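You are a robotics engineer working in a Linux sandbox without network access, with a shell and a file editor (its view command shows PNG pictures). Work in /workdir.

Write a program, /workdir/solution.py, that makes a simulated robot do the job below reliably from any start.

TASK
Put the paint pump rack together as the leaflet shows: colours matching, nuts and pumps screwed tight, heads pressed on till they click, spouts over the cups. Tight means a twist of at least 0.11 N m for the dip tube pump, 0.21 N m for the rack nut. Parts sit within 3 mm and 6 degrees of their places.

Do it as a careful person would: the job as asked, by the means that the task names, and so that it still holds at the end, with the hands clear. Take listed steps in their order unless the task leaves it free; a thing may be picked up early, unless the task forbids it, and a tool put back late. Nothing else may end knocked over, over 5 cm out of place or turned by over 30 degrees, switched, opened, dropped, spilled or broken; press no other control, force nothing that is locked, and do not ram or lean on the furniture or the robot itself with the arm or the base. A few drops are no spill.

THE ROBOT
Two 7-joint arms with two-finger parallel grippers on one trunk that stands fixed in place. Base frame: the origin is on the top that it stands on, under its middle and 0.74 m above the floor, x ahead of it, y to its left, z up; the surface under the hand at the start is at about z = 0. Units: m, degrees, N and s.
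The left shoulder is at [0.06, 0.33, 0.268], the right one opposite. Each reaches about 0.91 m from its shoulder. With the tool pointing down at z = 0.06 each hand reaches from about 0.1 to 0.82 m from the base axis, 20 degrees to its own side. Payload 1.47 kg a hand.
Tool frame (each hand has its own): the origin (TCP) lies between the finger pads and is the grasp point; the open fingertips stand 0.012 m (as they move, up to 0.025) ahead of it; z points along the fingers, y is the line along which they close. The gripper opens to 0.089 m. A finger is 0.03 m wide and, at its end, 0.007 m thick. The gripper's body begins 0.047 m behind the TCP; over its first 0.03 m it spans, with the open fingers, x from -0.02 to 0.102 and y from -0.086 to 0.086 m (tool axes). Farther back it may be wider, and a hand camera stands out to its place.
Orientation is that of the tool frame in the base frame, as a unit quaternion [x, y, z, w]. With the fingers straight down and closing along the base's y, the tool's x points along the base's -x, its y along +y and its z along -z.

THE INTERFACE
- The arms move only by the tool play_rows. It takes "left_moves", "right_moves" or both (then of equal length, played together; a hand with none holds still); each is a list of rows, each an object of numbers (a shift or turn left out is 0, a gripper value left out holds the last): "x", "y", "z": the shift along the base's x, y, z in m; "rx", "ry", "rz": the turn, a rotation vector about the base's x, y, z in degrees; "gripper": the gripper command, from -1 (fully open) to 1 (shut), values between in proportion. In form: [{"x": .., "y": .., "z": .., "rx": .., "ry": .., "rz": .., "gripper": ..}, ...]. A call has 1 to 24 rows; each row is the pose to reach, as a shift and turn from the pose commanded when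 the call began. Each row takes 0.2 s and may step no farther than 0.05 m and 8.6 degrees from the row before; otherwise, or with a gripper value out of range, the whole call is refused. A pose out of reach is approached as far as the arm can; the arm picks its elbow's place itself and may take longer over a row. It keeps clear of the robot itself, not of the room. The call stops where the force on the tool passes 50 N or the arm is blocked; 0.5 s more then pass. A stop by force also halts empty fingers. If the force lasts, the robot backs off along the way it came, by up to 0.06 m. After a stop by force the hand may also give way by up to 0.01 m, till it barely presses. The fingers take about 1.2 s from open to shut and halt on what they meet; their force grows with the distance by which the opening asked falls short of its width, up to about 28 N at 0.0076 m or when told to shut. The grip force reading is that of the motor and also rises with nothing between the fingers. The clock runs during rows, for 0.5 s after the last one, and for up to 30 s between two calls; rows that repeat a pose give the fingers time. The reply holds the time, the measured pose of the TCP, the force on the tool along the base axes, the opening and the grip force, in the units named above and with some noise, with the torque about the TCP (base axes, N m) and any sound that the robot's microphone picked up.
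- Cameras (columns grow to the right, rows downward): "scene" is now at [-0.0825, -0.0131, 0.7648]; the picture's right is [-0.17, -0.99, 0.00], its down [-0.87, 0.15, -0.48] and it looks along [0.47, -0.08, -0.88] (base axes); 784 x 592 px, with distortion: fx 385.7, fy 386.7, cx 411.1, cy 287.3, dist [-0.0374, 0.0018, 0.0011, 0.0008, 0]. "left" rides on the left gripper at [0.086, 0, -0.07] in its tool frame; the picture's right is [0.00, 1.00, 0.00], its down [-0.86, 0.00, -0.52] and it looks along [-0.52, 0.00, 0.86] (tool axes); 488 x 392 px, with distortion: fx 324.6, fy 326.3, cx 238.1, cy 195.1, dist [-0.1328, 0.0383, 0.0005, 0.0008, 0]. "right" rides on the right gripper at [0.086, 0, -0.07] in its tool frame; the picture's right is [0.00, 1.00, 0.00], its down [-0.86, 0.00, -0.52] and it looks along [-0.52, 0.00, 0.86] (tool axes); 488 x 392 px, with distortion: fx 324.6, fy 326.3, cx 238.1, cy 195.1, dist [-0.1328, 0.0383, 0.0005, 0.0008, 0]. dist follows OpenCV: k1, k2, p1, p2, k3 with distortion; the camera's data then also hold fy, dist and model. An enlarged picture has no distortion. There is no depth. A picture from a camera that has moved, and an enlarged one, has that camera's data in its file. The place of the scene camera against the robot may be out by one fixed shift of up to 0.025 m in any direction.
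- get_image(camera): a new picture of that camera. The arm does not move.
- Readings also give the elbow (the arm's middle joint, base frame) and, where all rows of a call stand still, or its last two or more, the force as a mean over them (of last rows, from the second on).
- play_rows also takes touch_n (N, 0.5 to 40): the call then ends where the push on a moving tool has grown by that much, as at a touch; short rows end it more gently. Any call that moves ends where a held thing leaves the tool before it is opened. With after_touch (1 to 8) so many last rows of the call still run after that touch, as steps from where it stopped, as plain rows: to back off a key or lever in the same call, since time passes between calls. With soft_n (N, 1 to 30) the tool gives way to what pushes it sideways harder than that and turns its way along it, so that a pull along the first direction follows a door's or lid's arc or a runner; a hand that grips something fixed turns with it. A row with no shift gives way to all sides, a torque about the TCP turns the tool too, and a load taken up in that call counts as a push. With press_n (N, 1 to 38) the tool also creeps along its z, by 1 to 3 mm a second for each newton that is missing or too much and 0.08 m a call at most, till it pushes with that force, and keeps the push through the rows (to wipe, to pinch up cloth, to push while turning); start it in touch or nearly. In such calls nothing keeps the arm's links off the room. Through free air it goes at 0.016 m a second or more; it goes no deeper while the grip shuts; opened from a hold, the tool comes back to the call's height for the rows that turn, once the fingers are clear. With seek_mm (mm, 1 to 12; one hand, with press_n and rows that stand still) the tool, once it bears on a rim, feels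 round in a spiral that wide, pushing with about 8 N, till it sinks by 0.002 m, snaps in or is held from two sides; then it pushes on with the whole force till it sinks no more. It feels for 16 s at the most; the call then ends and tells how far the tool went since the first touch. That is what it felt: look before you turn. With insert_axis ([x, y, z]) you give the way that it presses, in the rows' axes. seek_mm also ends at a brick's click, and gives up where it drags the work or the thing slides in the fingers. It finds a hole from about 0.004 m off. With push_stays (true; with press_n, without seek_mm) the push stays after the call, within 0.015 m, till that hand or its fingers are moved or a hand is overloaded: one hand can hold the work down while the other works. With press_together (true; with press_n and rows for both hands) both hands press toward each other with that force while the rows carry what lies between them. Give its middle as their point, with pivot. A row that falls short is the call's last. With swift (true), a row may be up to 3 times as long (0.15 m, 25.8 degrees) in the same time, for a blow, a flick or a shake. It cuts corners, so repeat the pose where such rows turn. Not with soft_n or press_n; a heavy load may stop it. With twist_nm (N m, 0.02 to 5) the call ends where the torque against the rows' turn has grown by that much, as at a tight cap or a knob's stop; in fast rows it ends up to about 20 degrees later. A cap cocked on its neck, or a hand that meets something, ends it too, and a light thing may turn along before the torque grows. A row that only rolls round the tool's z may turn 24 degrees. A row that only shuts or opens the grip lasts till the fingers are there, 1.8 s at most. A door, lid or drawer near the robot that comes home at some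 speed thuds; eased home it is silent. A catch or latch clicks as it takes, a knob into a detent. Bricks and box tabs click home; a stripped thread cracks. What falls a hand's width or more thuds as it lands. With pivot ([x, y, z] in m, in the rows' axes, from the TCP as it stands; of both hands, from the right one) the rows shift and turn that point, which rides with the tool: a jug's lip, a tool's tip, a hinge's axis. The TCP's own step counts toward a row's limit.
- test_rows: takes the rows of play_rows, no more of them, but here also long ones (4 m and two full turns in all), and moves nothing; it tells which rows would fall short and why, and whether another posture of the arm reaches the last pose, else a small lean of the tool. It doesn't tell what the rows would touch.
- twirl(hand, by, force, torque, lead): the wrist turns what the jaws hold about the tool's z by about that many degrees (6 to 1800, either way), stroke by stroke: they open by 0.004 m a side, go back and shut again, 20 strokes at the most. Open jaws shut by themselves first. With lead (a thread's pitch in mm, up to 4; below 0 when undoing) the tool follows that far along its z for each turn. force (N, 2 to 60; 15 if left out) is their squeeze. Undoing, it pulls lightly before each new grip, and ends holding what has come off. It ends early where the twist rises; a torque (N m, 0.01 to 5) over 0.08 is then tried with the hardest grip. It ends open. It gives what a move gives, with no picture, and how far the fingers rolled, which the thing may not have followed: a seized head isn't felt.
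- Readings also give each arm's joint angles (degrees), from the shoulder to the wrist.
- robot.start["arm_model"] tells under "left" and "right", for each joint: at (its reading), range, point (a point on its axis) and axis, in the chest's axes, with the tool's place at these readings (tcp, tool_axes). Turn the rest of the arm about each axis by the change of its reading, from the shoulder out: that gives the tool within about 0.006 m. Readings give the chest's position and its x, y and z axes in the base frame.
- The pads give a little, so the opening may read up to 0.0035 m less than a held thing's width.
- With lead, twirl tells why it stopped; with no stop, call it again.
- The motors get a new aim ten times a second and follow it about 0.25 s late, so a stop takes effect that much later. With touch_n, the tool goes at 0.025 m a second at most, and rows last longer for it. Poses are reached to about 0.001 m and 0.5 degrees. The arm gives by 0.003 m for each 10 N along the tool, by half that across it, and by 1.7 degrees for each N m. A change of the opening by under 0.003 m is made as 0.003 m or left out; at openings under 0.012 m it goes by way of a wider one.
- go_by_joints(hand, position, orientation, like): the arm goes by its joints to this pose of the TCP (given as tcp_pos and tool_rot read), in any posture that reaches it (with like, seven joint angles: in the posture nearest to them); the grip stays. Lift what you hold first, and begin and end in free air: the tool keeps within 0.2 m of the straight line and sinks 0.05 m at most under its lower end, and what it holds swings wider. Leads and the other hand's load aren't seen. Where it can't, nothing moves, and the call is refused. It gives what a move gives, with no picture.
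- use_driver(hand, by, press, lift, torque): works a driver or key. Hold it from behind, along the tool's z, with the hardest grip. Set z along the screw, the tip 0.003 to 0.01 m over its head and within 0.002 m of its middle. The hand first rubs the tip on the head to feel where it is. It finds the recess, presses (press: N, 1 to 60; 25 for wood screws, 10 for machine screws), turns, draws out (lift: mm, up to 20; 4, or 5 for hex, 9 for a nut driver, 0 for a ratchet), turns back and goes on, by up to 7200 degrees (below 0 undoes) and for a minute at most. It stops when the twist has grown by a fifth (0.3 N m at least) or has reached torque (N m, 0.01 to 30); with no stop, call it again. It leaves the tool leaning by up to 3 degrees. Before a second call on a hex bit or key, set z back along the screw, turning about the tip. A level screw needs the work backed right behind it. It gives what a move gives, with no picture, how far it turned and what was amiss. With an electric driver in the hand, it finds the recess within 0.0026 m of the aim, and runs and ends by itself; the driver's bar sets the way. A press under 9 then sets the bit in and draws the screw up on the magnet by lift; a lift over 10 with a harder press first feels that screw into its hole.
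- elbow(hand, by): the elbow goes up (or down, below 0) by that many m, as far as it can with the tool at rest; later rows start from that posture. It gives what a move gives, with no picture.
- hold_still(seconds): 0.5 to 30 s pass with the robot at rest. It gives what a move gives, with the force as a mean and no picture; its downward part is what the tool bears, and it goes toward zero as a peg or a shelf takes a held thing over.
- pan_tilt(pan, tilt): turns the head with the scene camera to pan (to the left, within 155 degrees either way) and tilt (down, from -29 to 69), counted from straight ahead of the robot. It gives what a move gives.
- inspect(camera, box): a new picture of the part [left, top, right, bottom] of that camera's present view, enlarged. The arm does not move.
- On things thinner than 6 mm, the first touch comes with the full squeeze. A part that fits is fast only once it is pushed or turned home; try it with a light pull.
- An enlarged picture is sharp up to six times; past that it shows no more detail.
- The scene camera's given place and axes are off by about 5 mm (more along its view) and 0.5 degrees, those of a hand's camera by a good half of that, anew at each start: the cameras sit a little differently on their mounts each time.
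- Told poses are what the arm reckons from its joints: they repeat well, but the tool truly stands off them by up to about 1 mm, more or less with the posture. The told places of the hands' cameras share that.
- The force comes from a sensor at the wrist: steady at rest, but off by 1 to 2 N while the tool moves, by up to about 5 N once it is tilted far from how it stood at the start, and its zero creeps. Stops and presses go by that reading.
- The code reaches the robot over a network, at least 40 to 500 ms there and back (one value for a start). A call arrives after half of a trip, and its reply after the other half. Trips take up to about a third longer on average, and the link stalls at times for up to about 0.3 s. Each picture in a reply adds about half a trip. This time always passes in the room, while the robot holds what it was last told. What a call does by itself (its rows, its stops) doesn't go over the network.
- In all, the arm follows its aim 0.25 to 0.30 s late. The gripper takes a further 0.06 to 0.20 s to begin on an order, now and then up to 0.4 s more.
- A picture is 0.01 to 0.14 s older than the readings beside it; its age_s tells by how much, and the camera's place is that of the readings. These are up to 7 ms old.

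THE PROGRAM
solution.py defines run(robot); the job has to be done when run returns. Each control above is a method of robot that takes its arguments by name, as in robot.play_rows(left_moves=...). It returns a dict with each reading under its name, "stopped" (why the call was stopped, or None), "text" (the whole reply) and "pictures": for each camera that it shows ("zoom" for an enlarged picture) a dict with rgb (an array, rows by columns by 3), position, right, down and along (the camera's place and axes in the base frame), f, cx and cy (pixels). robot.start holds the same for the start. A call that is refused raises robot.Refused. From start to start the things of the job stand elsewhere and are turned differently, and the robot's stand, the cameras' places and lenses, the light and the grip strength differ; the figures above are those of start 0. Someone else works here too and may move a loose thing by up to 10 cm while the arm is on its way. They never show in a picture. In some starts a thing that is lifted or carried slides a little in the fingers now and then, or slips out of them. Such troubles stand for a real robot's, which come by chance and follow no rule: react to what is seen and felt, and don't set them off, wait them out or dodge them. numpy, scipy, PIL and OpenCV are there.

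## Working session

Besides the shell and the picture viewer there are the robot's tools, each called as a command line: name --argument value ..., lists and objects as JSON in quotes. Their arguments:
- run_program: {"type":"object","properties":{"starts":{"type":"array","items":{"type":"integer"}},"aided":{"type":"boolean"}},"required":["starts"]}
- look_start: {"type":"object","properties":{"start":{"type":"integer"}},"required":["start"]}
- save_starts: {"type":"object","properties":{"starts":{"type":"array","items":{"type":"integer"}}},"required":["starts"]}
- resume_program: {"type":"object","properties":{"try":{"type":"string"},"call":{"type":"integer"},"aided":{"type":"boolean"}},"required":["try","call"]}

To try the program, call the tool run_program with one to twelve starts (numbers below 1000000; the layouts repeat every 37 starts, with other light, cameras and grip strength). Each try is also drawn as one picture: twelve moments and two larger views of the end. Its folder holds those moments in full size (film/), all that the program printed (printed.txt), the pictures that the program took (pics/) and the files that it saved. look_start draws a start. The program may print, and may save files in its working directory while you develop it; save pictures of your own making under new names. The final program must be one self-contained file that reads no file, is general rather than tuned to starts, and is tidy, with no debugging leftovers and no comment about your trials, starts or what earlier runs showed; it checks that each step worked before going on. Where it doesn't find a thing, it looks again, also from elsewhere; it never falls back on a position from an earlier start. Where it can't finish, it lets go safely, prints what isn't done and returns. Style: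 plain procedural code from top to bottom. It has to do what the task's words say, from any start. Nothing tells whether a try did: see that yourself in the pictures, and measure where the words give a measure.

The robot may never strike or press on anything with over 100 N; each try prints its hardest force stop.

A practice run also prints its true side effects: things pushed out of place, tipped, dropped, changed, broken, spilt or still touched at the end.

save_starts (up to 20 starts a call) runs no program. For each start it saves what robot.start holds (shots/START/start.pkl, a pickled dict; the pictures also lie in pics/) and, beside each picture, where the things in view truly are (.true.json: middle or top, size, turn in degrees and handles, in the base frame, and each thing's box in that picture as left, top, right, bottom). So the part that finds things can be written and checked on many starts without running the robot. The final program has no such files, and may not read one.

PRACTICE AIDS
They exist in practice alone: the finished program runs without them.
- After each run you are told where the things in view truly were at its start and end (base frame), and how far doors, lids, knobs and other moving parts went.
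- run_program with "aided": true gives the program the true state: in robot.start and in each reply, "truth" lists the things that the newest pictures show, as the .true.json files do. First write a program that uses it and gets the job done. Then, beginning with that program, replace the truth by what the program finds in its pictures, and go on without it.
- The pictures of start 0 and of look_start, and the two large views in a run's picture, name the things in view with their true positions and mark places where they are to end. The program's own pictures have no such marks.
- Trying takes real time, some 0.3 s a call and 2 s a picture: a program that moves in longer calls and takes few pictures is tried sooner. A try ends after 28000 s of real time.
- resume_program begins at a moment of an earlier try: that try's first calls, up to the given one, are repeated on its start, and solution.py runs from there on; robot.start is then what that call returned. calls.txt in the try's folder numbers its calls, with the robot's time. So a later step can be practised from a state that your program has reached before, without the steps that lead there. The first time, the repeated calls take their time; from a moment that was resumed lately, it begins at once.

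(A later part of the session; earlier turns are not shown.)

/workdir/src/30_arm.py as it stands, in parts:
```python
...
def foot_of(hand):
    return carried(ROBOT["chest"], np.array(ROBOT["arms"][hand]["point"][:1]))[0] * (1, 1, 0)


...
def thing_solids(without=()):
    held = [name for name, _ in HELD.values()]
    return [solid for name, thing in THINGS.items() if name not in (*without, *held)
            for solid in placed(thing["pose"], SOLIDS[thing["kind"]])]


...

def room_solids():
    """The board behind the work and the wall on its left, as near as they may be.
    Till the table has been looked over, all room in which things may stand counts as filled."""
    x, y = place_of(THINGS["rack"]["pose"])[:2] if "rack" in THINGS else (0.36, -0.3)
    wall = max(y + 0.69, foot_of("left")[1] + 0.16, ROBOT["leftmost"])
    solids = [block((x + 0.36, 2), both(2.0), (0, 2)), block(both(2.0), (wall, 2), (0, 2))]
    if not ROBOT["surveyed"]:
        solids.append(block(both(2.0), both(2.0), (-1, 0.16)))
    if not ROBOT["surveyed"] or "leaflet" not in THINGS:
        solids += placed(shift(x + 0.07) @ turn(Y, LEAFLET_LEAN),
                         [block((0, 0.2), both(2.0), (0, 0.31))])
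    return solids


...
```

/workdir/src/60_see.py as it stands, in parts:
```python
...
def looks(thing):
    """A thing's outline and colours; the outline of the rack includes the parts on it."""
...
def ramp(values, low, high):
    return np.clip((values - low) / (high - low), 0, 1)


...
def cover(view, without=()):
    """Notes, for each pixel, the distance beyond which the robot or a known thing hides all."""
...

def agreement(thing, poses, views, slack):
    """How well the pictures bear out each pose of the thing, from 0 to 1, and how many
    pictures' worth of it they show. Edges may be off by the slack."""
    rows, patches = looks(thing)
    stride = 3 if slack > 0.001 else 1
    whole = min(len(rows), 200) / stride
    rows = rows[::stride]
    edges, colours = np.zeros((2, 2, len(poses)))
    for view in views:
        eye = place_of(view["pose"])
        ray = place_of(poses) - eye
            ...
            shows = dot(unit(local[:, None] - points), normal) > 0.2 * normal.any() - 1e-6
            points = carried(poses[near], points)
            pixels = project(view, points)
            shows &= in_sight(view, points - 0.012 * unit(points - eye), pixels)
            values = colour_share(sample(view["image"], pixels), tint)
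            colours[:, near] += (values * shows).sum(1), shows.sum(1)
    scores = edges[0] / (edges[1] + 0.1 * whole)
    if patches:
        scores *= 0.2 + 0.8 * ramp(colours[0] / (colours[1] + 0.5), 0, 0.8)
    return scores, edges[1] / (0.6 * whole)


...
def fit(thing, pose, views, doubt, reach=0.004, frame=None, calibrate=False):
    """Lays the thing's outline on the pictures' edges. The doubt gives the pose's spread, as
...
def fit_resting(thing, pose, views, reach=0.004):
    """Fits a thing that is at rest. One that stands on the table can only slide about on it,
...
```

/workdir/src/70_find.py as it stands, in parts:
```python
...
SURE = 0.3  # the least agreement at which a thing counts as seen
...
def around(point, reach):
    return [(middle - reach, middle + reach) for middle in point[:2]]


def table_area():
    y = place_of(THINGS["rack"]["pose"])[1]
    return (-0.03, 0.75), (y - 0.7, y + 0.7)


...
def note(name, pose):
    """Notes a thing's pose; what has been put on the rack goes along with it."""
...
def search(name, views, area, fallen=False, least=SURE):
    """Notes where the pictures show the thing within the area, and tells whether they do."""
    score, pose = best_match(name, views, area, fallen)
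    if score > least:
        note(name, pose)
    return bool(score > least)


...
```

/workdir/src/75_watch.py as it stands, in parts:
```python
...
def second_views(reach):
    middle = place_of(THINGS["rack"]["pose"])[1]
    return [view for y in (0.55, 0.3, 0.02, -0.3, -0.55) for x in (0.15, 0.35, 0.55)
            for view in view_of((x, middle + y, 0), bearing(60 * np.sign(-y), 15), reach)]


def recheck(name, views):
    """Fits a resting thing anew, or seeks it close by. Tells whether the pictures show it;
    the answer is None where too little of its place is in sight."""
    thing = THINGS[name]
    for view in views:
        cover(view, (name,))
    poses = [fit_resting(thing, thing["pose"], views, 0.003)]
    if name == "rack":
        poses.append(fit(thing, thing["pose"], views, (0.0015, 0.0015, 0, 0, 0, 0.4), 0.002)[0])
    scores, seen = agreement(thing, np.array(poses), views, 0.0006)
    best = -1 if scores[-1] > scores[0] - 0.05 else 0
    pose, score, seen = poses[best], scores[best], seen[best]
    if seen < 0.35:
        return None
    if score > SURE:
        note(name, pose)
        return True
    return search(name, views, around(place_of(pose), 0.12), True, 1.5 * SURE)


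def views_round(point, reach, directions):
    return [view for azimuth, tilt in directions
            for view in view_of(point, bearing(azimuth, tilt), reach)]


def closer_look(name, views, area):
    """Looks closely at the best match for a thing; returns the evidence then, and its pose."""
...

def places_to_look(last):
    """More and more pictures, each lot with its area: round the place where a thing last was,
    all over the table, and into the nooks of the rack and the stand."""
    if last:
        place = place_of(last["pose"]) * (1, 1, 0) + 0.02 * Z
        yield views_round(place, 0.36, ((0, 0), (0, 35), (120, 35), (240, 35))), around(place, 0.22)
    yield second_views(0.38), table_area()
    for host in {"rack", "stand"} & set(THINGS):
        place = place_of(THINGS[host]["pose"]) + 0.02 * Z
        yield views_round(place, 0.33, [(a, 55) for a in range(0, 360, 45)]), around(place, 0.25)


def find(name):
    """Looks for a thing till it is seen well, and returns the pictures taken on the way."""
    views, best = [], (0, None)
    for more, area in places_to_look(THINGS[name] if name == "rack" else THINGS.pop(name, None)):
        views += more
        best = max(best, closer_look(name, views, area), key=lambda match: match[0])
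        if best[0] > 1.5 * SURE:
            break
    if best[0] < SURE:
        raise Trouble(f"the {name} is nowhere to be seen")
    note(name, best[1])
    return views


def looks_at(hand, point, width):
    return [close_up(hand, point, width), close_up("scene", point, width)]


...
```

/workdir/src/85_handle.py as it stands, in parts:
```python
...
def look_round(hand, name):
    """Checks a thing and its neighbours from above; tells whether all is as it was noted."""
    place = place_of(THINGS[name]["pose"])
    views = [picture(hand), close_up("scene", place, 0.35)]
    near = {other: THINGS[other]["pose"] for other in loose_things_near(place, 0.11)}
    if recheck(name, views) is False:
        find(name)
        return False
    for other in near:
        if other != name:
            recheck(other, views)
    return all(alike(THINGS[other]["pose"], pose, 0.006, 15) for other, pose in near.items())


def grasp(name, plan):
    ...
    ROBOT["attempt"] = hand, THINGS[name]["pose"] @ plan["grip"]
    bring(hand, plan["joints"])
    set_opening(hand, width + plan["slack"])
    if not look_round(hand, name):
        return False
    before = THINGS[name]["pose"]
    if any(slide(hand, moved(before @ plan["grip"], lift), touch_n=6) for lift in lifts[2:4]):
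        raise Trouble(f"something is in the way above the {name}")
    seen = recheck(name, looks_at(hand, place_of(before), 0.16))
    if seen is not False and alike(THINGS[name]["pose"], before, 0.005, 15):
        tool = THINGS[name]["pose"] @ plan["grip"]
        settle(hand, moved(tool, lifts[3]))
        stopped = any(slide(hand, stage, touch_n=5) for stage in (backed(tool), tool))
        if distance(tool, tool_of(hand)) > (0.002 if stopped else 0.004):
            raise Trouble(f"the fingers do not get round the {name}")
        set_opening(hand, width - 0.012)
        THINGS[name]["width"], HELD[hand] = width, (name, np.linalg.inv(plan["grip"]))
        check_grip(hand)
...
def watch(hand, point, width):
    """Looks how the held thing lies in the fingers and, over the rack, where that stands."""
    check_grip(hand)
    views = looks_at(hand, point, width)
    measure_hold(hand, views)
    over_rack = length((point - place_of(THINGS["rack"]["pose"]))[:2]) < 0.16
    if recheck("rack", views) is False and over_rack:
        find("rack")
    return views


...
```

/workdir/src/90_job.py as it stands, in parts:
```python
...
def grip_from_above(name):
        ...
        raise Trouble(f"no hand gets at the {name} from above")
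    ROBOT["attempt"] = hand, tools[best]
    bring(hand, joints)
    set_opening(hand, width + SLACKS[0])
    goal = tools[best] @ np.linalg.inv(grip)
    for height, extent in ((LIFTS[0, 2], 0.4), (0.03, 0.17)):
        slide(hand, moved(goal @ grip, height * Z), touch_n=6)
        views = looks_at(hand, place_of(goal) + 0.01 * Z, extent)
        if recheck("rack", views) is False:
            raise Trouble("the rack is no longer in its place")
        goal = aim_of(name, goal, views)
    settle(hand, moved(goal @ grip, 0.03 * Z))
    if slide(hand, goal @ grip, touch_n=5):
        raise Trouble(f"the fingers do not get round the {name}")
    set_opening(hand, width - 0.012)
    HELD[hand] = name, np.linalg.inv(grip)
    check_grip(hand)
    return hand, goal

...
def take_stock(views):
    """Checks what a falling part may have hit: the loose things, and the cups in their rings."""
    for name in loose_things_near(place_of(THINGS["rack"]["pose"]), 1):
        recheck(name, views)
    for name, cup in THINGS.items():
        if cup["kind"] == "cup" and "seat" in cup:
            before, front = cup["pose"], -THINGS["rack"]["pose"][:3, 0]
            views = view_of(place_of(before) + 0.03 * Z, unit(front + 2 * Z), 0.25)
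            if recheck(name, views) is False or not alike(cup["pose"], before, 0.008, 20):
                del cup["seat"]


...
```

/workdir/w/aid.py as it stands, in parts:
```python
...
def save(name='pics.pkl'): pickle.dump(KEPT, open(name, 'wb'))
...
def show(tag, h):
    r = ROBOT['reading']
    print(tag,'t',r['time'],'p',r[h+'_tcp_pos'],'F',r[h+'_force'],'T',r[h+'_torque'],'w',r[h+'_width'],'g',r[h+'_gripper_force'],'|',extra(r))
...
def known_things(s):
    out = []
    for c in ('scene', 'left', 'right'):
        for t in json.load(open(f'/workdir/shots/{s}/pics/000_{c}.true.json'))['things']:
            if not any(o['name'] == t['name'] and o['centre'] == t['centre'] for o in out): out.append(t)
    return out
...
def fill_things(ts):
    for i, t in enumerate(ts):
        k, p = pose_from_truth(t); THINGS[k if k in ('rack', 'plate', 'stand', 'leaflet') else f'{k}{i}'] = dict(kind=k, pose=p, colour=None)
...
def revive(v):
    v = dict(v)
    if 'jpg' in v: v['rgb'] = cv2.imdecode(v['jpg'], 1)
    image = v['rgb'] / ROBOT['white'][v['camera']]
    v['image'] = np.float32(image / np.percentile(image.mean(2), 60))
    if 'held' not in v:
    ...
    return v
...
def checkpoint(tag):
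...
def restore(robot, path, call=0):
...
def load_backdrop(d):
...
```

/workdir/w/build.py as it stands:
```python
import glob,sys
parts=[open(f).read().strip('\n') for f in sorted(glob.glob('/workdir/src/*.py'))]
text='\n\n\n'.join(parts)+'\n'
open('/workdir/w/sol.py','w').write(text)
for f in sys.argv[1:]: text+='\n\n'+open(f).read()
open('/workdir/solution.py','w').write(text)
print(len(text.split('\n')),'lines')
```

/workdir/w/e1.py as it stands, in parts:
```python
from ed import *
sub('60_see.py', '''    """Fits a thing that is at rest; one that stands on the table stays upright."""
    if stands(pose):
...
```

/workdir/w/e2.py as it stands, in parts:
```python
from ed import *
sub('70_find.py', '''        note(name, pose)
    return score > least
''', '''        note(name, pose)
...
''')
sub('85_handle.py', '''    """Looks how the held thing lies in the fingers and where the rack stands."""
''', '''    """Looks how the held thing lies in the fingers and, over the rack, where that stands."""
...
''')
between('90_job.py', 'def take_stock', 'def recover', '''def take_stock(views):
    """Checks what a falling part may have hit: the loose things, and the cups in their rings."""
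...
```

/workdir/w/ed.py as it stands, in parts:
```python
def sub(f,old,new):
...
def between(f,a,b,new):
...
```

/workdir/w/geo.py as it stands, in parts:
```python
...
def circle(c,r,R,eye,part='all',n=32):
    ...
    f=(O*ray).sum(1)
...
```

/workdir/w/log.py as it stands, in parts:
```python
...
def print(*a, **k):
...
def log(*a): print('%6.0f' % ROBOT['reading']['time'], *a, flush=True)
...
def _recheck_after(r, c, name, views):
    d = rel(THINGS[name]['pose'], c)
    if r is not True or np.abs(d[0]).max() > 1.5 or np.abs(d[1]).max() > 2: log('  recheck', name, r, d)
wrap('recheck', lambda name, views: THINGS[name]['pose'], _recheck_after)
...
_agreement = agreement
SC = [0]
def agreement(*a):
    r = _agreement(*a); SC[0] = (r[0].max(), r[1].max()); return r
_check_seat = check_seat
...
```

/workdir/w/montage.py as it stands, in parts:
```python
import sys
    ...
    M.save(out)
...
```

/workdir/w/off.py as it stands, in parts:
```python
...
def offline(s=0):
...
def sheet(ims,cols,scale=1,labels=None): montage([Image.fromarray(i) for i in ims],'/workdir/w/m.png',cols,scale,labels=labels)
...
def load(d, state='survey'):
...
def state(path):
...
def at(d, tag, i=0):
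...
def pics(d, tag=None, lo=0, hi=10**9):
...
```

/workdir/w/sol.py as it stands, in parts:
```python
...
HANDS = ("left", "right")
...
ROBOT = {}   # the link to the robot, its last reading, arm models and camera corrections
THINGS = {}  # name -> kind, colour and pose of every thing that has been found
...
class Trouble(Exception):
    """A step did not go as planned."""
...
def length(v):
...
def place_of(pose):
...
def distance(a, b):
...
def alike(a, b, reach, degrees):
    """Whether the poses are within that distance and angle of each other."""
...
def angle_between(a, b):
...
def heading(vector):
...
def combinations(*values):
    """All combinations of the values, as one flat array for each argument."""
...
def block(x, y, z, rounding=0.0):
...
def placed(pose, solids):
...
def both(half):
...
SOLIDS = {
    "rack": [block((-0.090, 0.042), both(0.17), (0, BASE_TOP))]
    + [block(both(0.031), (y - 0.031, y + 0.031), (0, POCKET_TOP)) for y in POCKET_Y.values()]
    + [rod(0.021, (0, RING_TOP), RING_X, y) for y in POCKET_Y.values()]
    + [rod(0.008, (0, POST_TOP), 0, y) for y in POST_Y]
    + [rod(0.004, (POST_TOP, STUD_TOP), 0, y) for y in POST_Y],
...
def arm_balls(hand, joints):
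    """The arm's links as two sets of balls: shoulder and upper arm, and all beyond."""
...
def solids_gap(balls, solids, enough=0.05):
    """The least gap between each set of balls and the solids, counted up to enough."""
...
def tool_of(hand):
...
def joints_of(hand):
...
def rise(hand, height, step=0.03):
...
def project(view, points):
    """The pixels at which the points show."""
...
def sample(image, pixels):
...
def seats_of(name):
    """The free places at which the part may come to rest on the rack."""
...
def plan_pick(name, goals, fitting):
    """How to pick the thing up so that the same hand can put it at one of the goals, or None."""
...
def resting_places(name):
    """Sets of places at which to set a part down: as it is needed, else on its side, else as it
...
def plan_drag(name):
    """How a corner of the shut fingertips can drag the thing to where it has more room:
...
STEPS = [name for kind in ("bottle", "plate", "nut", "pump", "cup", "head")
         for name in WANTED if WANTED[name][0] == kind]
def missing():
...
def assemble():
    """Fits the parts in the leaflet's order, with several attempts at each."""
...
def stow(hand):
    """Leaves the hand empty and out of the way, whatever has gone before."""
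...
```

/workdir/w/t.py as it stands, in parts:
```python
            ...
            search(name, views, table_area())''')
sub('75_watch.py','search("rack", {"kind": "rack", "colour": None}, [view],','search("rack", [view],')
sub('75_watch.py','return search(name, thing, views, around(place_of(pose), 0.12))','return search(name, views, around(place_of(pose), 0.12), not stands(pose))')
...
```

View /workdir/w/m.png

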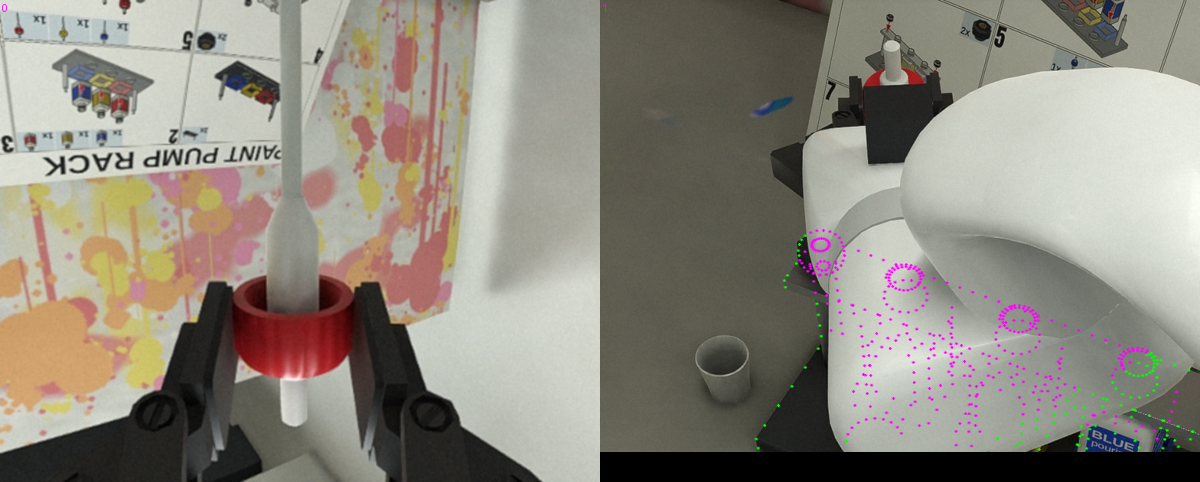

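```bash
cd /workdir/w; cat > e3.py <<'EOF'
from ed import *
sub('60_see.py', '''def agreement(thing, poses, views, slack):
    """How well the pictures bear out each pose of the thing, from 0 to 1, and how many
    pictures' worth of it they show. Edges may be off by the slack."""''',
'''def agreement(thing, poses, views, slack, trust=0):
    """How well the pictures bear out each pose of the thing, from 0 to 1, and how many
    pictures' worth of it they show. Edges may be off by the slack; colours that do not show
    count as right as far as they are trusted."""''')
sub('60_see.py', 'ramp(colours[0] / (colours[1] + 0.5), 0, 0.8)', 'ramp((colours[0] + 0.5 * trust) / (colours[1] + 0.5), 0, 0.8)')
between('75_watch.py', 'def recheck', 'def views_round', '''def recheck(name, views):
    """Fits a resting thing anew, or seeks it close by, and tells whether its place is still known.
    It does not count as gone where little of it is in sight, or it was wrongly missed before."""
    thing = THINGS[name]
    for view in views:
        cover(view, (name,))
    poses = [fit_resting(thing, thing["pose"], views, 0.003)]
    if name == "rack":
        poses.append(fit(thing, thing["pose"], views, (0.0015, 0.0015, 0, 0, 0, 0.4), 0.002)[0])
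    scores, seen = agreement(thing, np.array(poses), views, 0.0006, trust=1)
    best = -1 if scores[-1] > scores[0] - 0.05 else 0
    pose, score, seen = poses[best], scores[best], seen[best]
    if seen < 0.35:
        return True
    if score > SURE:
        note(name, pose)
        return True
    return (search(name, views, around(place_of(pose), 0.12), True, 1.5 * SURE)
            or seen < len(looks(thing)[0]) / 500 or thing.get("wrongly missed"))


''')
between('75_watch.py', 'def places_to_look', 'def looks_at', '''def places_to_look(last):
    """More and more pictures, each lot with its area: round the pose that a thing last had,
    all over the table, and into the nooks of the rack and the stand."""
    if last is not None:
        place = place_of(last) * (1, 1, 0) + 0.02 * Z
        yield views_round(place, 0.36, ((0, 0), (0, 35), (120, 35), (240, 35))), around(place, 0.22)
    yield second_views(0.38), table_area()
    for host in {"rack", "stand"} & set(THINGS):
        place = place_of(THINGS[host]["pose"]) + 0.02 * Z
        yield views_round(place, 0.33, [(a, 55) for a in range(0, 360, 45)]), around(place, 0.25)


def find(name):
    """Looks for a thing till it is seen well, and returns the pictures taken on the way."""
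    last = (THINGS[name] if name == "rack" else THINGS.pop(name, {})).get("pose")
    views, best = [], (0, None)
    for more, area in places_to_look(last):
        views += more
        best = max(best, closer_look(name, views, area), key=lambda match: match[0])
        if best[0] > 1.5 * SURE:
            break
    if best[0] < SURE:
        raise Trouble(f"the {name} is nowhere to be seen")
    note(name, best[1])
    THINGS[name]["wrongly missed"] = last is not None and distance(last, best[1]) < 0.006
    return views


''')
sub('70_find.py', 'return bool(score > least)', 'return score > least')
sub('85_handle.py', 'if recheck(name, views) is False:', 'if not recheck(name, views):')
sub('85_handle.py', '''    seen = recheck(name, looks_at(hand, place_of(before), 0.16))
    if seen is not False and alike(''', '''    known = recheck(name, looks_at(hand, place_of(before), 0.16))
    if known and alike(''')
sub('85_handle.py', 'if recheck("rack", views) is False and over_rack:', 'if not recheck("rack", views) and over_rack:')
sub('90_job.py', '''        if recheck("rack", views) is False:
            raise Trouble("the rack is no longer in its place")
''', '''        if not recheck("rack", views):
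            rise(hand, 0.1)
            find("rack")
            raise Trouble("the rack was not seen in its place")
''')
sub('90_job.py', 'if recheck(name, views) is False or not alike(cup["pose"], before, 0.008, 20):', 'if not (recheck(name, views) and alike(cup["pose"], before, 0.008, 20)):')
between('30_arm.py', 'def room_solids', '    if not ROBOT["surveyed"]:', '''def room_solids():
    """The board behind the work and the wall on its left, as near as they may be.
    Till the table has been looked over, all room in which things may stand counts as filled."""
    x, y = place_of(THINGS["rack"]["pose"])[:2] if "rack" in THINGS else (0.36, -0.3)
    board, wall, _ = np.max(
        [(x + 0.36, max(y + 0.69, foot_of("left")[1] + 0.16, ROBOT["leftmost"]), 0)]
        + [place_of(at) + np.abs(at[:3, :3]) @ (half - rounding * (1 - Z))
           + rounding * length(at[:3, :2]) for at, half, rounding in thing_solids(("leaflet",))], 0)
    solids = [block((board, 2), both(2.0), (0, 2)), block(both(2.0), (wall, 2), (0, 2))]
''')
s=open('log.py').read()
s=s.replace("if r is not True or", "if not r or")
s=s.replace("def agreement(*a):\n    r = _agreement(*a)", "def agreement(*a, **k):\n    r = _agreement(*a, **k)")
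open('log.py','w').write(s)
EOF
python3 e3.py; python3 build.py aid.py log.py; cat > t1.py <<'EOF'
exec(open('off.py').read())
at('043_start432','blue_bottle',2)
t=time.time()
for i in range(100): r=room_solids()
print((time.time()-t)*10,'ms'); print([place_of(a)-h for a,h,_ in r])
name='blue bottle'
t=time.time(); print([bool(plan_pick(name,g,False)) for g in resting_places(name)], time.time()-t)
t=time.time(); p=plan_drag(name); print(p, time.time()-t)
EOF
timeout 500 python3 t1.py
```

```text
2444 lines
0.6321310997009277 ms
[array([ 0.7933, -2.    ,  0.    ]), array([-2.    ,  0.4901,  0.    ])]
[False, False, False, False, False, False] 10.391208171844482
('left', array([ 19.0731,  27.4366,  -0.5834, 121.3484,   5.6085, -33.8584,  -2.9099]), array([[ 0.4082, -0.2588,  0.8754,  0.7452],
       [-0.1094, -0.9659, -0.2346,  0.1535],
       [ 0.9063,  0.    , -0.4226,  0.0756],
       [ 0.    ,  0.    ,  0.    ,  1.    ]]), array([-0.0677, -0.0426,  0.    ])) 0.8798158168792725
```

```bash
cd /workdir/w; cat > r3.py <<'EOF'
def run(robot):
    import os, glob
    s = int(os.getcwd().split('start')[-1])
    d, call, last = RESUME[s]
    path = glob.glob('/workdir/runs/%s/state_*_%d.pkl' % (d, call))[0]
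    restore(robot, path[len('/workdir/runs/'):]); ROBOT['reading'] = robot.start; ROBOT['failures'] = []
    load_backdrop(BACK.get(d, d))
    STEPS[:] = STEPS[:STEPS.index(last) + 1]
    try:
        assemble()
        for hand in HANDS: stow(hand)
        print('missing', missing())
    finally: checkpoint('end'); save()
BACK = {'042_start3012': '041_start3012'}
RESUME = {432: ('043_start432', 355, 'blue bottle'), 3012: ('042_start3012', 1037, 'yellow head')}
EOF
python3 build.py aid.py log.py r3.py
```

```text
2461 lines
```

resume_program --try "043_start432" --call 355

```text
start 432: the program ran to its end; ended at 1056 s after 111 calls; force stops 0; side effects: none; picture: runs/044_start432/film.png
truly, at the start (base frame, m): pump rack base middle [0.386, -0.264, 0.066], turned -91.0 degrees; square bottle middle [0.35, 0.202, 0.061], turned -90.0 degrees; drip cup middle [0.271, 0.071, 0.02], turned -126.0 degrees; square bottle middle [0.469, -0.028, 0.061], turned 159.0 degrees; drip cup middle [0.376, 0.024, 0.02], turned 22.0 degrees; square bottle middle [0.597, 0.19, 0.061], turned 104.0 degrees; drip cup middle [0.254, -0.18, 0.02], turned 41.0 degrees; neck plate middle [0.147, -0.023, 0.004], turned -86.0 degrees; dip tube pump middle [0.194, -0.686, 0.019], turned 33.0 degrees; pump head middle [0.262, -0.752, 0.014], turned 91.0 degrees; dip tube pump middle [0.262, -0.304, 0.02], turned 137.0 degrees; pump head middle [0.563, -0.564, 0.014], turned 66.0 degrees; rack nut middle [0.257, -0.03, 0.01], turned -110.0 degrees; rack nut middle [0.171, -0.265, 0.01], turned 93.0 degrees; drying stand middle [0.424, -0.565, 0.054], turned -90.0 degrees; leaflet middle [0.669, -0.234, 0.133], turned -93.0 degrees
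truly, at the end (base frame, m): pump rack base middle [0.386, -0.264, 0.066], turned -91.0 degrees; square bottle middle [0.412, -0.179, 0.078], turned 178.0 degrees; drip cup middle [0.271, 0.071, 0.02], turned -126.0 degrees; square bottle middle [0.41, -0.265, 0.078], turned 89.0 degrees; drip cup middle [0.376, 0.024, 0.02], turned 22.0 degrees; square bottle middle [0.408, -0.35, 0.078], turned -1.0 degrees; drip cup middle [0.254, -0.18, 0.02], turned 41.0 degrees; neck plate middle [0.147, -0.023, 0.004], turned -86.0 degrees; dip tube pump middle [0.215, -0.578, 0.015], turned -32.0 degrees; pump head middle [0.247, -0.519, 0.014], turned -129.0 degrees; dip tube pump middle [0.262, -0.304, 0.02], turned 130.0 degrees; pump head middle [0.563, -0.564, 0.014], turned 66.0 degrees; rack nut middle [0.257, -0.03, 0.01], turned -110.0 degrees; rack nut middle [0.171, -0.265, 0.01], turned 93.0 degrees
blue bottle: the left arm was stopped: stopped (left hand): the arm was blocked (forearm on something outside); the commanded pose is now the measured one
missing []
```

```bash
cd /workdir/w; grep -v "match\|None cpu" ../runs/044_start432/log.txt | cut -c1-170 | head -30; grep -n "go_by_joints\|stopped" ../runs/044_start432/calls.txt | head -20 | cut -c1-200
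```

```text
CP blue_bottle 355 t 779.6 real 396
   780  drag blue bottle ('left', array([-0.063, -0.05 ,  0.   ]))
   794   recheck blue bottle None ([0.0, 0.0, -0.0], [0.0, 0.0, 0.0])
   794   find blue bottle
   835   found blue bottle [0.724 0.121 0.028] [ 0.12  0.99 -0.02]
   835  drag blue bottle ('left', array([-0.068, -0.042,  0.   ]))
   878   find blue bottle
   913   found blue bottle [0.653 0.08  0.026] [ 0.14  0.99 -0.02]
   913  plan blue bottle  ('left', 12.1, 0.014, 0.052, 'lean', 24, 'way', [0.0, 0.0, 0.03]) cpu 0.2
   927   ! go_by_joints the left forearm leant on something, up to 30 N | stops so far: 1 | stopped (left hand): the arm was blocked (forearm on something outside); the c
blue bottle: the left arm was stopped: stopped (left hand): the arm was blocked (forearm on something outside); the commanded pose is now the measured one
CP recover 396 t 927.2 real 547
   931   ! play_rows stops so far: 1
CP blue_bottle 397 t 930.6 real 549
   931  plan blue bottle relay z 0.000 tilt 0 ('left', 4.0, 0.014, 0.052, 'lean', 60, 'way', [0.0, 0.0, 0.03]) cpu 3.3
   937   ! go_by_joints stops so far: 1
   940   ! go_by_joints stops so far: 1
   942   ! play_rows stops so far: 1
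   942   recheck blue bottle True ([-3.4, 0.5, 0.3], [1.1, 1.0, -3.1])
   947   ! play_rows stops so far: 1
   949   ! play_rows stops so far: 1
   952   ! play_rows stops so far: 1
   953   ! play_rows stops so far: 1
   954   ! play_rows stops so far: 1
   956   ! play_rows stops so far: 1
   957   ! play_rows stops so far: 1
   959   ! play_rows stops so far: 1
   960   ! play_rows stops so far: 1
   962   ! play_rows stops so far: 1
   963   ! play_rows stops so far: 1
1:1 2.8 s go_by_joints
2:2 5.2 s go_by_joints
3:3 8.2 s go_by_joints
4:4 10.2 s go_by_joints
5:5 12.2 s go_by_joints
10:10 17.1 s go_by_joints
11:11 19.8 s go_by_joints
12:12 22.7 s go_by_joints
14:14 29.4 s go_by_joints
15:15 30.9 s go_by_joints
17:17 34.0 s go_by_joints
19:19 36.3 s go_by_joints
21:21 40.0 s go_by_joints
23:23 42.5 s go_by_joints
25:25 45.3 s go_by_joints
27:27 48.0 s go_by_joints
29:29 50.7 s go_by_joints
31:31 54.6 s go_by_joints
32:32 57.6 s go_by_joints
33:33 60.7 s go_by_joints
```

View /workdir/runs/044_start432/film.png

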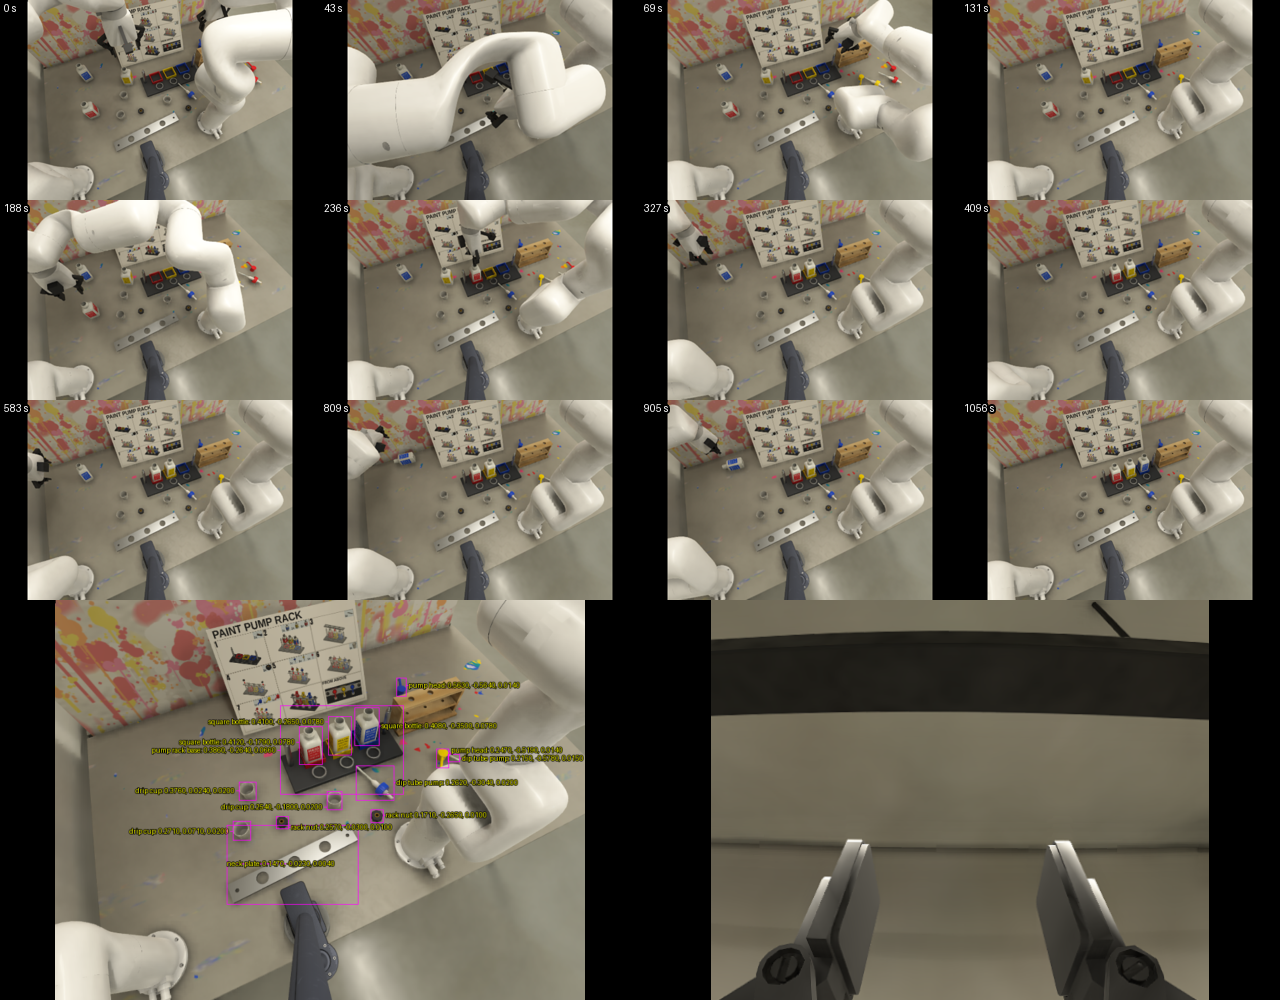

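```bash
cd /workdir/w; cat > t1.py <<'EOF'
exec(open('off.py').read())
at('044_start432','recover',0)
j=joints_of('left'); print(j, place_of(tool_of('left')), 'foot', foot_of('left'), ROBOT['leftmost'])
u,l=arm_balls('left',j); print(l)
print([place_of(a)-h for a,h,_ in room_solids()])
for n,t in THINGS.items(): 
    g=solids_gap(l,placed(t['pose'],SOLIDS[t['kind']]),0.2)
    if g<0.1: print(n,g)
name='blue bottle'; ROBOT['failures']=[]
p=plan_pick(name,seats_of(name),True); print(p['joints'], p['cost']); u,l=arm_balls('left',p['joints']); print((l[:,:3]+l[:,3:]).max(0))
V=pics('044_start432',None,0,10**9)
print([(v['camera'],v['n']) for v in V][:16])
EOF
timeout 500 python3 t1.py; sed -n 388,400p ../runs/044_start432/calls.txt; grep -l "leant" ../runs/0[34]*/log.txt
```

```text
[  -5.5   47.9    1.3   73.4   58.4   88.8 -116.5] [0.6632 0.1673 0.1658] foot [0.06   0.3301 0.    ] 0.08629999999999999
[[0.3135 0.3282 0.426  0.046 ]
 [0.3103 0.368  0.4253 0.046 ]
 [0.3071 0.4079 0.4246 0.046 ]
 [0.4175 0.4172 0.448  0.044 ]
 [0.4219 0.3623 0.4489 0.044 ]
 [0.4645 0.3653 0.4229 0.044 ]
 [0.4986 0.3677 0.4022 0.044 ]
 [0.5327 0.3701 0.3814 0.044 ]
 [0.539  0.3909 0.3364 0.04  ]
 [0.5658 0.3945 0.3166 0.04  ]
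 [0.5926 0.3981 0.2968 0.04  ]
 [0.6194 0.4016 0.2771 0.04  ]
 [0.6435 0.3779 0.3139 0.043 ]
 [0.6761 0.3809 0.2945 0.043 ]
 [0.7087 0.3838 0.2751 0.043 ]
 [0.7087 0.3838 0.2751 0.041 ]
 [0.7027 0.3554 0.2607 0.041 ]
 [0.6967 0.3271 0.2463 0.041 ]
 [0.6908 0.2987 0.232  0.041 ]]
[array([ 0.7693, -2.    ,  0.    ]), array([-2.    ,  0.4901,  0.    ])]
[ -10.2046   48.3737    6.5666   74.3194   58.4774   87.7234 -119.9196] 12.066031530522757
[0.7482 0.4806 0.4886]
[('left', 357), ('scene', 358), ('left', 360), ('left', 362), ('left', 364), ('left', 367), ('left', 369), ('left', 371), ('left', 373), ('scene', 374), ('left', 382), ('left', 384), ('left', 386), ('left', 388), ('left', 390), ('left', 392)]
388 890.2 s get_image
389 904.5 s go_by_joints
390 905.0 s get_image
391 909.0 s go_by_joints
392 909.4 s get_image
393 913.0 s go_by_joints
394 913.4 s get_image
395 924.1 s go_by_joints
396 927.2 s go_by_joints
397 930.6 s play_rows
398 937.1 s go_by_joints
399 939.5 s go_by_joints
400 941.7 s play_rows
../runs/038_start1012/log.txt
../runs/044_start432/log.txt
```

```bash
cd /workdir/w; grep -h -B2 "leant" ../runs/038_start1012/log.txt | cut -c1-200; cat > t1.py <<'EOF'
exec(open('off.py').read())
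at('044_start432','recover',0)
V=pics('043_start432',None,0,10**9)
def lines(v):
    I=v['rgb'].copy()
    for y,c in ((0.45,(255,0,0)),(0.49,(0,255,0)),(0.53,(0,0,255))):
        P=np.c_[np.linspace(0,0.8,41),np.full(41,y),np.zeros(41)]
        ok=(P-place_of(v['pose']))@v['pose'][:3,2]>0.1
        for u in project(v,P[ok]): cv2.circle(I,tuple(int(a) for a in u),1,c,-1)
    return cv2.resize(I,(600,int(600*I.shape[0]/I.shape[1])))
P=np.array([0.5,0.49,0.1])
sc=[(angle_between(P-place_of(v['pose']),v['pose'][:3,2]),i) for i,v in enumerate(V) if v['camera']!='scene']
pick=[i for a,i in sorted(sc)[:12:4]]
sheet([lines(V[0])]+[lines(V[i]) for i in pick],2)
EOF
timeout 500 python3 t1.py
```

```text
   488   recheck yellow bottle True ([-2.3, 1.4, -0.0], [-1.6, 1.2, -0.3])
   488   recheck plate True ([-0.9, 2.2, 0.0], [0.0, -0.0, -0.0])
   499   ! play_rows the left forearm leant on something, up to 6 N
   500   ! play_rows the left forearm leant on something, up to 19 N
   501   ! play_rows the left forearm leant on something, up to 11 N
```

View /workdir/w/m.png

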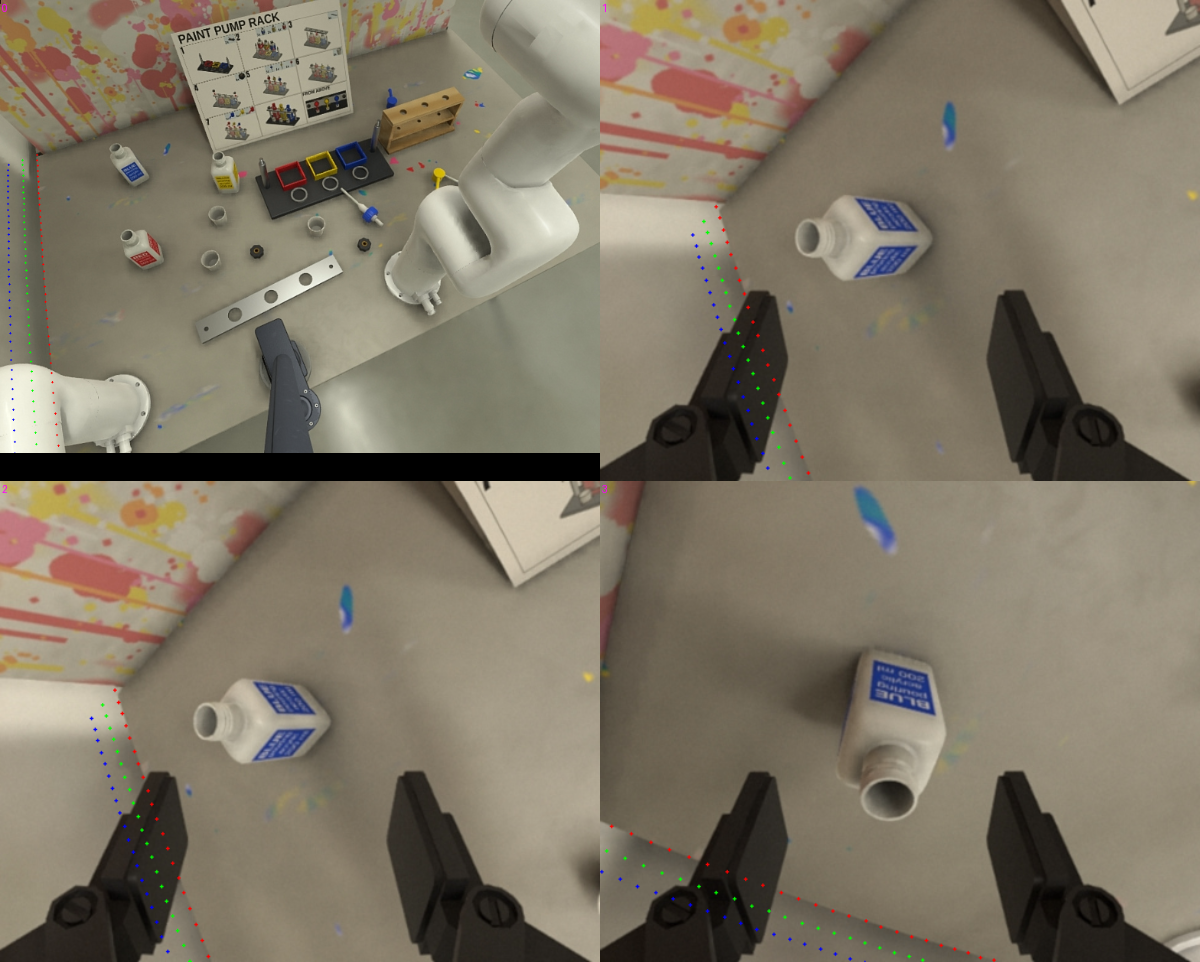

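```bash
cd /workdir/w; ls ../shots | tr '\n' ' '; cat > t1.py <<'EOF'
exec(open('off.py').read())
rows=[]
for s in sorted(int(d) for d in os.listdir('/workdir/shots') if int(d)<37):
    offline(s); ts=known_things(s); fill_things([t for t in ts if t['name']=='pump rack base'])
    if 'rack' not in THINGS: continue
    r=THINGS['rack']['pose']; v=ROBOT['lenses']['scene']; cover(v)
    rows.append((place_of(r)[1],s,place_of(r)[0],heading(r[:3,0]),foot_of('left')[1],ROBOT['leftmost'],v))
rows.sort(key=lambda r:r[0]); ims=[]
for y,s,x,h,f,lm,v in rows[:12]:
    xs,ys=np.arange(0.85,-0.05,-0.004),np.arange(0.75,0.25,-0.002)
    P=np.stack(combinations(xs,ys,0),-1).reshape(len(xs),len(ys),3)
    I=sample(v['rgb'],project(v,P)).copy(); I=np.clip(I*(150/np.percentile(I,60)),0,255).astype(np.uint8)
    for yy,c in ((y+0.69,(255,0,0)),(f+0.16,(0,255,0))):
        k=int((0.75-yy)/0.002)
        if 0<=k<len(ys): I[::6,k]=c
    ims.append(I); print(s,'rack %.3f %.3f h %.0f foot %.3f lm %.2f'%(x,y,h,f,lm))
sheet(ims,4,labels=[str(r[1]) for r in rows[:12]])
EOF
timeout 500 python3 t1.py
```

```text
0 1 10 11 12 13 14 15 16 17 18 19 2 20 21 22 23 24 25 26 27 28 29 3 30 31 32 33 34 35 36 4 5 6 7 8 9 25 rack 0.410 -0.264 h -1 foot 0.330 lm 0.06
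22 rack 0.421 -0.242 h 3 foot 0.330 lm 0.12
15 rack 0.438 -0.115 h -4 foot 0.330 lm 0.14
11 rack 0.378 -0.088 h 0 foot 0.330 lm 0.19
1 rack 0.460 -0.071 h -2 foot 0.330 lm 0.23
20 rack 0.435 -0.064 h 1 foot 0.330 lm 0.27
18 rack 0.435 -0.053 h 3 foot 0.330 lm 0.24
0 rack 0.414 -0.050 h 0 foot 0.330 lm 0.20
8 rack 0.407 -0.048 h 0 foot 0.330 lm 0.22
9 rack 0.453 -0.039 h -4 foot 0.330 lm 0.21
24 rack 0.442 -0.011 h -5 foot 0.330 lm 0.23
30 rack 0.433 -0.006 h 2 foot 0.330 lm 0.30
```

View /workdir/w/m.png

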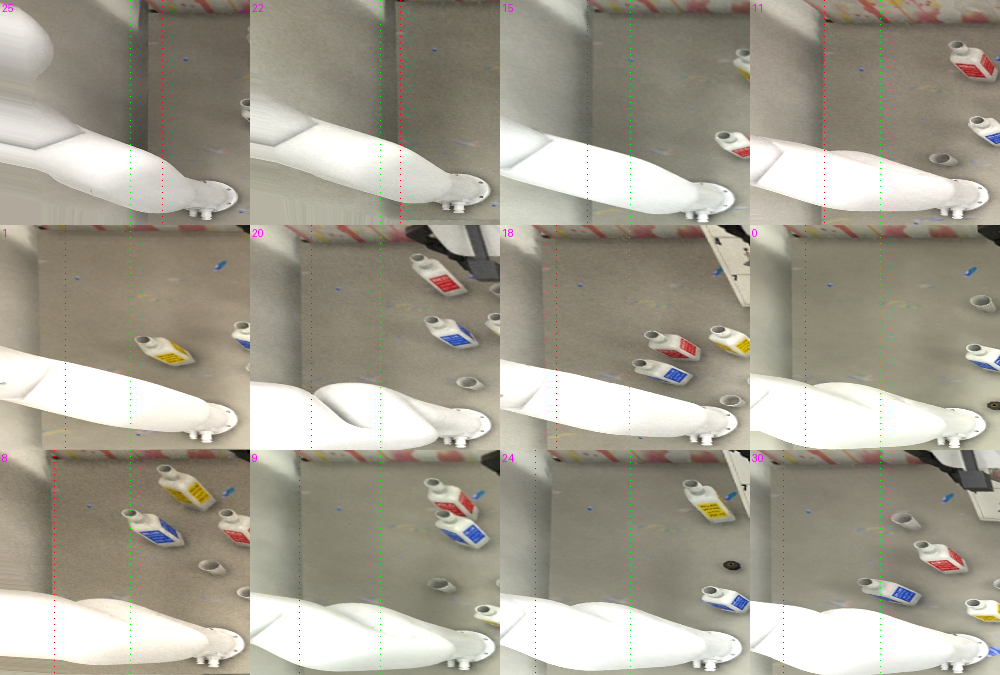

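```bash
cd /workdir/w; cat > t1.py <<'EOF'
exec(open('off.py').read())
seen={}
for f in sorted(glob.glob('/workdir/runs/0[34]*/state_survey_*.pkl')):
    d=f.split('/')[-2]; s=int(d.split('start')[1])%37
    seen[s]=(d,f)
ims=[];labels=[]
for s,(d,f) in sorted(seen.items()):
    state(f[len('/workdir/runs/'):])
    try: raw=pickle.load(open(f'/workdir/runs/{d}/pics.pkl','rb'))
    except Exception: continue
    v=revive(raw[0]); del raw
    if v['camera']!='scene' or v['dist'][0]==0: continue
    v['pose']=v['told']@ROBOT['mounts']['scene']
    x,y=place_of(THINGS['rack']['pose'])[:2]
    xs,ys=x+np.arange(0.33,-0.15,-0.008),y+np.arange(0.80,0.62,-0.002)
    P=np.stack(combinations(xs,ys,0),-1).reshape(len(xs),len(ys),3)
    I=sample(v['rgb'],project(v,P)).astype(float)
    g=np.log(I.mean(2)+10); prof=np.abs((g[:,3:]-g[:,:-3]).mean(0)); k=prof.argmax(); w=ys[k]-0.003-y
    xs2,ys2=x+np.arange(0.46,0.30,-0.002),y+np.r_[np.arange(0.3,0.6,0.005),np.arange(-0.6,-0.3,0.005)]
    P=np.stack(combinations(xs2,ys2,0),-1).reshape(len(xs2),len(ys2),3)
    J=np.log(sample(v['rgb'],project(v,P))+10.); pr=np.median(length(J[2:]-J[:-2]),1); b=xs2[pr.argmax()]-0.002-x
    I=np.clip(I*(150/np.percentile(I,60)),0,255).astype(np.uint8); I[::5,k+2]=(255,0,0)
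    ims.append(cv2.resize(I,None,fx=1.5,fy=1.5)); labels.append('%d %.3f'%(s,w)); print(s,'rack %.3f %.3f wall +%.3f (%.2f) board +%.3f = %.3f'%(x,y,w,prof[k],b,b+x),flush=True)
sheet(ims,8,labels=labels)
EOF
timeout 560 python3 t1.py
```

```text
0 rack 0.414 -0.050 wall +0.699 (0.12) board +0.384 = 0.798
1 rack 0.460 -0.071 wall +0.721 (0.12) board +0.338 = 0.798
2 rack 0.456 0.176 wall +0.679 (0.04) board +0.342 = 0.798
3 rack 0.400 0.072 wall +0.697 (0.03) board +0.348 = 0.748
4 rack 0.435 0.187 wall +0.669 (0.02) board +0.364 = 0.799
5 rack 0.413 0.050 wall +0.701 (0.06) board +0.384 = 0.797
6 rack 0.419 0.141 wall +0.747 (0.02) board +0.380 = 0.799
7 rack 0.412 0.247 wall +0.717 (0.08) board +0.390 = 0.802
8 rack 0.407 -0.049 wall +0.699 (0.10) board +0.392 = 0.799
9 rack 0.452 -0.040 wall +0.689 (0.09) board +0.346 = 0.798
10 rack 0.412 0.093 wall +0.711 (0.04) board +0.386 = 0.798
11 rack 0.377 -0.088 wall +0.687 (0.14) board +0.370 = 0.747
13 rack 0.448 0.039 wall +0.727 (0.04) board +0.350 = 0.798
14 rack 0.386 0.113 wall +0.697 (0.02) board +0.362 = 0.748
15 rack 0.437 -0.114 wall +0.665 (0.14) board +0.360 = 0.797
16 rack 0.434 0.048 wall +0.715 (0.03) board +0.366 = 0.800
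17 rack 0.417 0.044 wall +0.709 (0.04) board +0.380 = 0.797
18 rack 0.434 -0.053 wall +0.701 (0.06) board +0.364 = 0.798
19 rack 0.386 0.122 wall +0.689 (0.02) board +0.362 = 0.748
20 rack 0.434 -0.064 wall +0.713 (0.10) board +0.364 = 0.798
21 rack 0.372 0.257 wall +0.769 (0.11) board +0.426 = 0.798
22 rack 0.420 -0.241 wall +0.695 (0.16) board +0.376 = 0.796
23 rack 0.451 0.057 wall +0.693 (0.03) board +0.348 = 0.799
24 rack 0.442 -0.011 wall +0.663 (0.11) board +0.358 = 0.800
25 rack 0.409 -0.265 wall +0.717 (0.18) board +0.390 = 0.799
26 rack 0.417 0.046 wall +0.707 (0.05) board +0.382 = 0.799
27 rack 0.447 0.139 wall +0.717 (0.03) board +0.354 = 0.801
29 rack 0.371 0.052 wall +0.707 (0.02) board +0.376 = 0.747
32 rack 0.396 -0.001 wall +0.651 (0.07) board +0.404 = 0.800
33 rack 0.421 0.052 wall +0.699 (0.04) board +0.378 = 0.799
```

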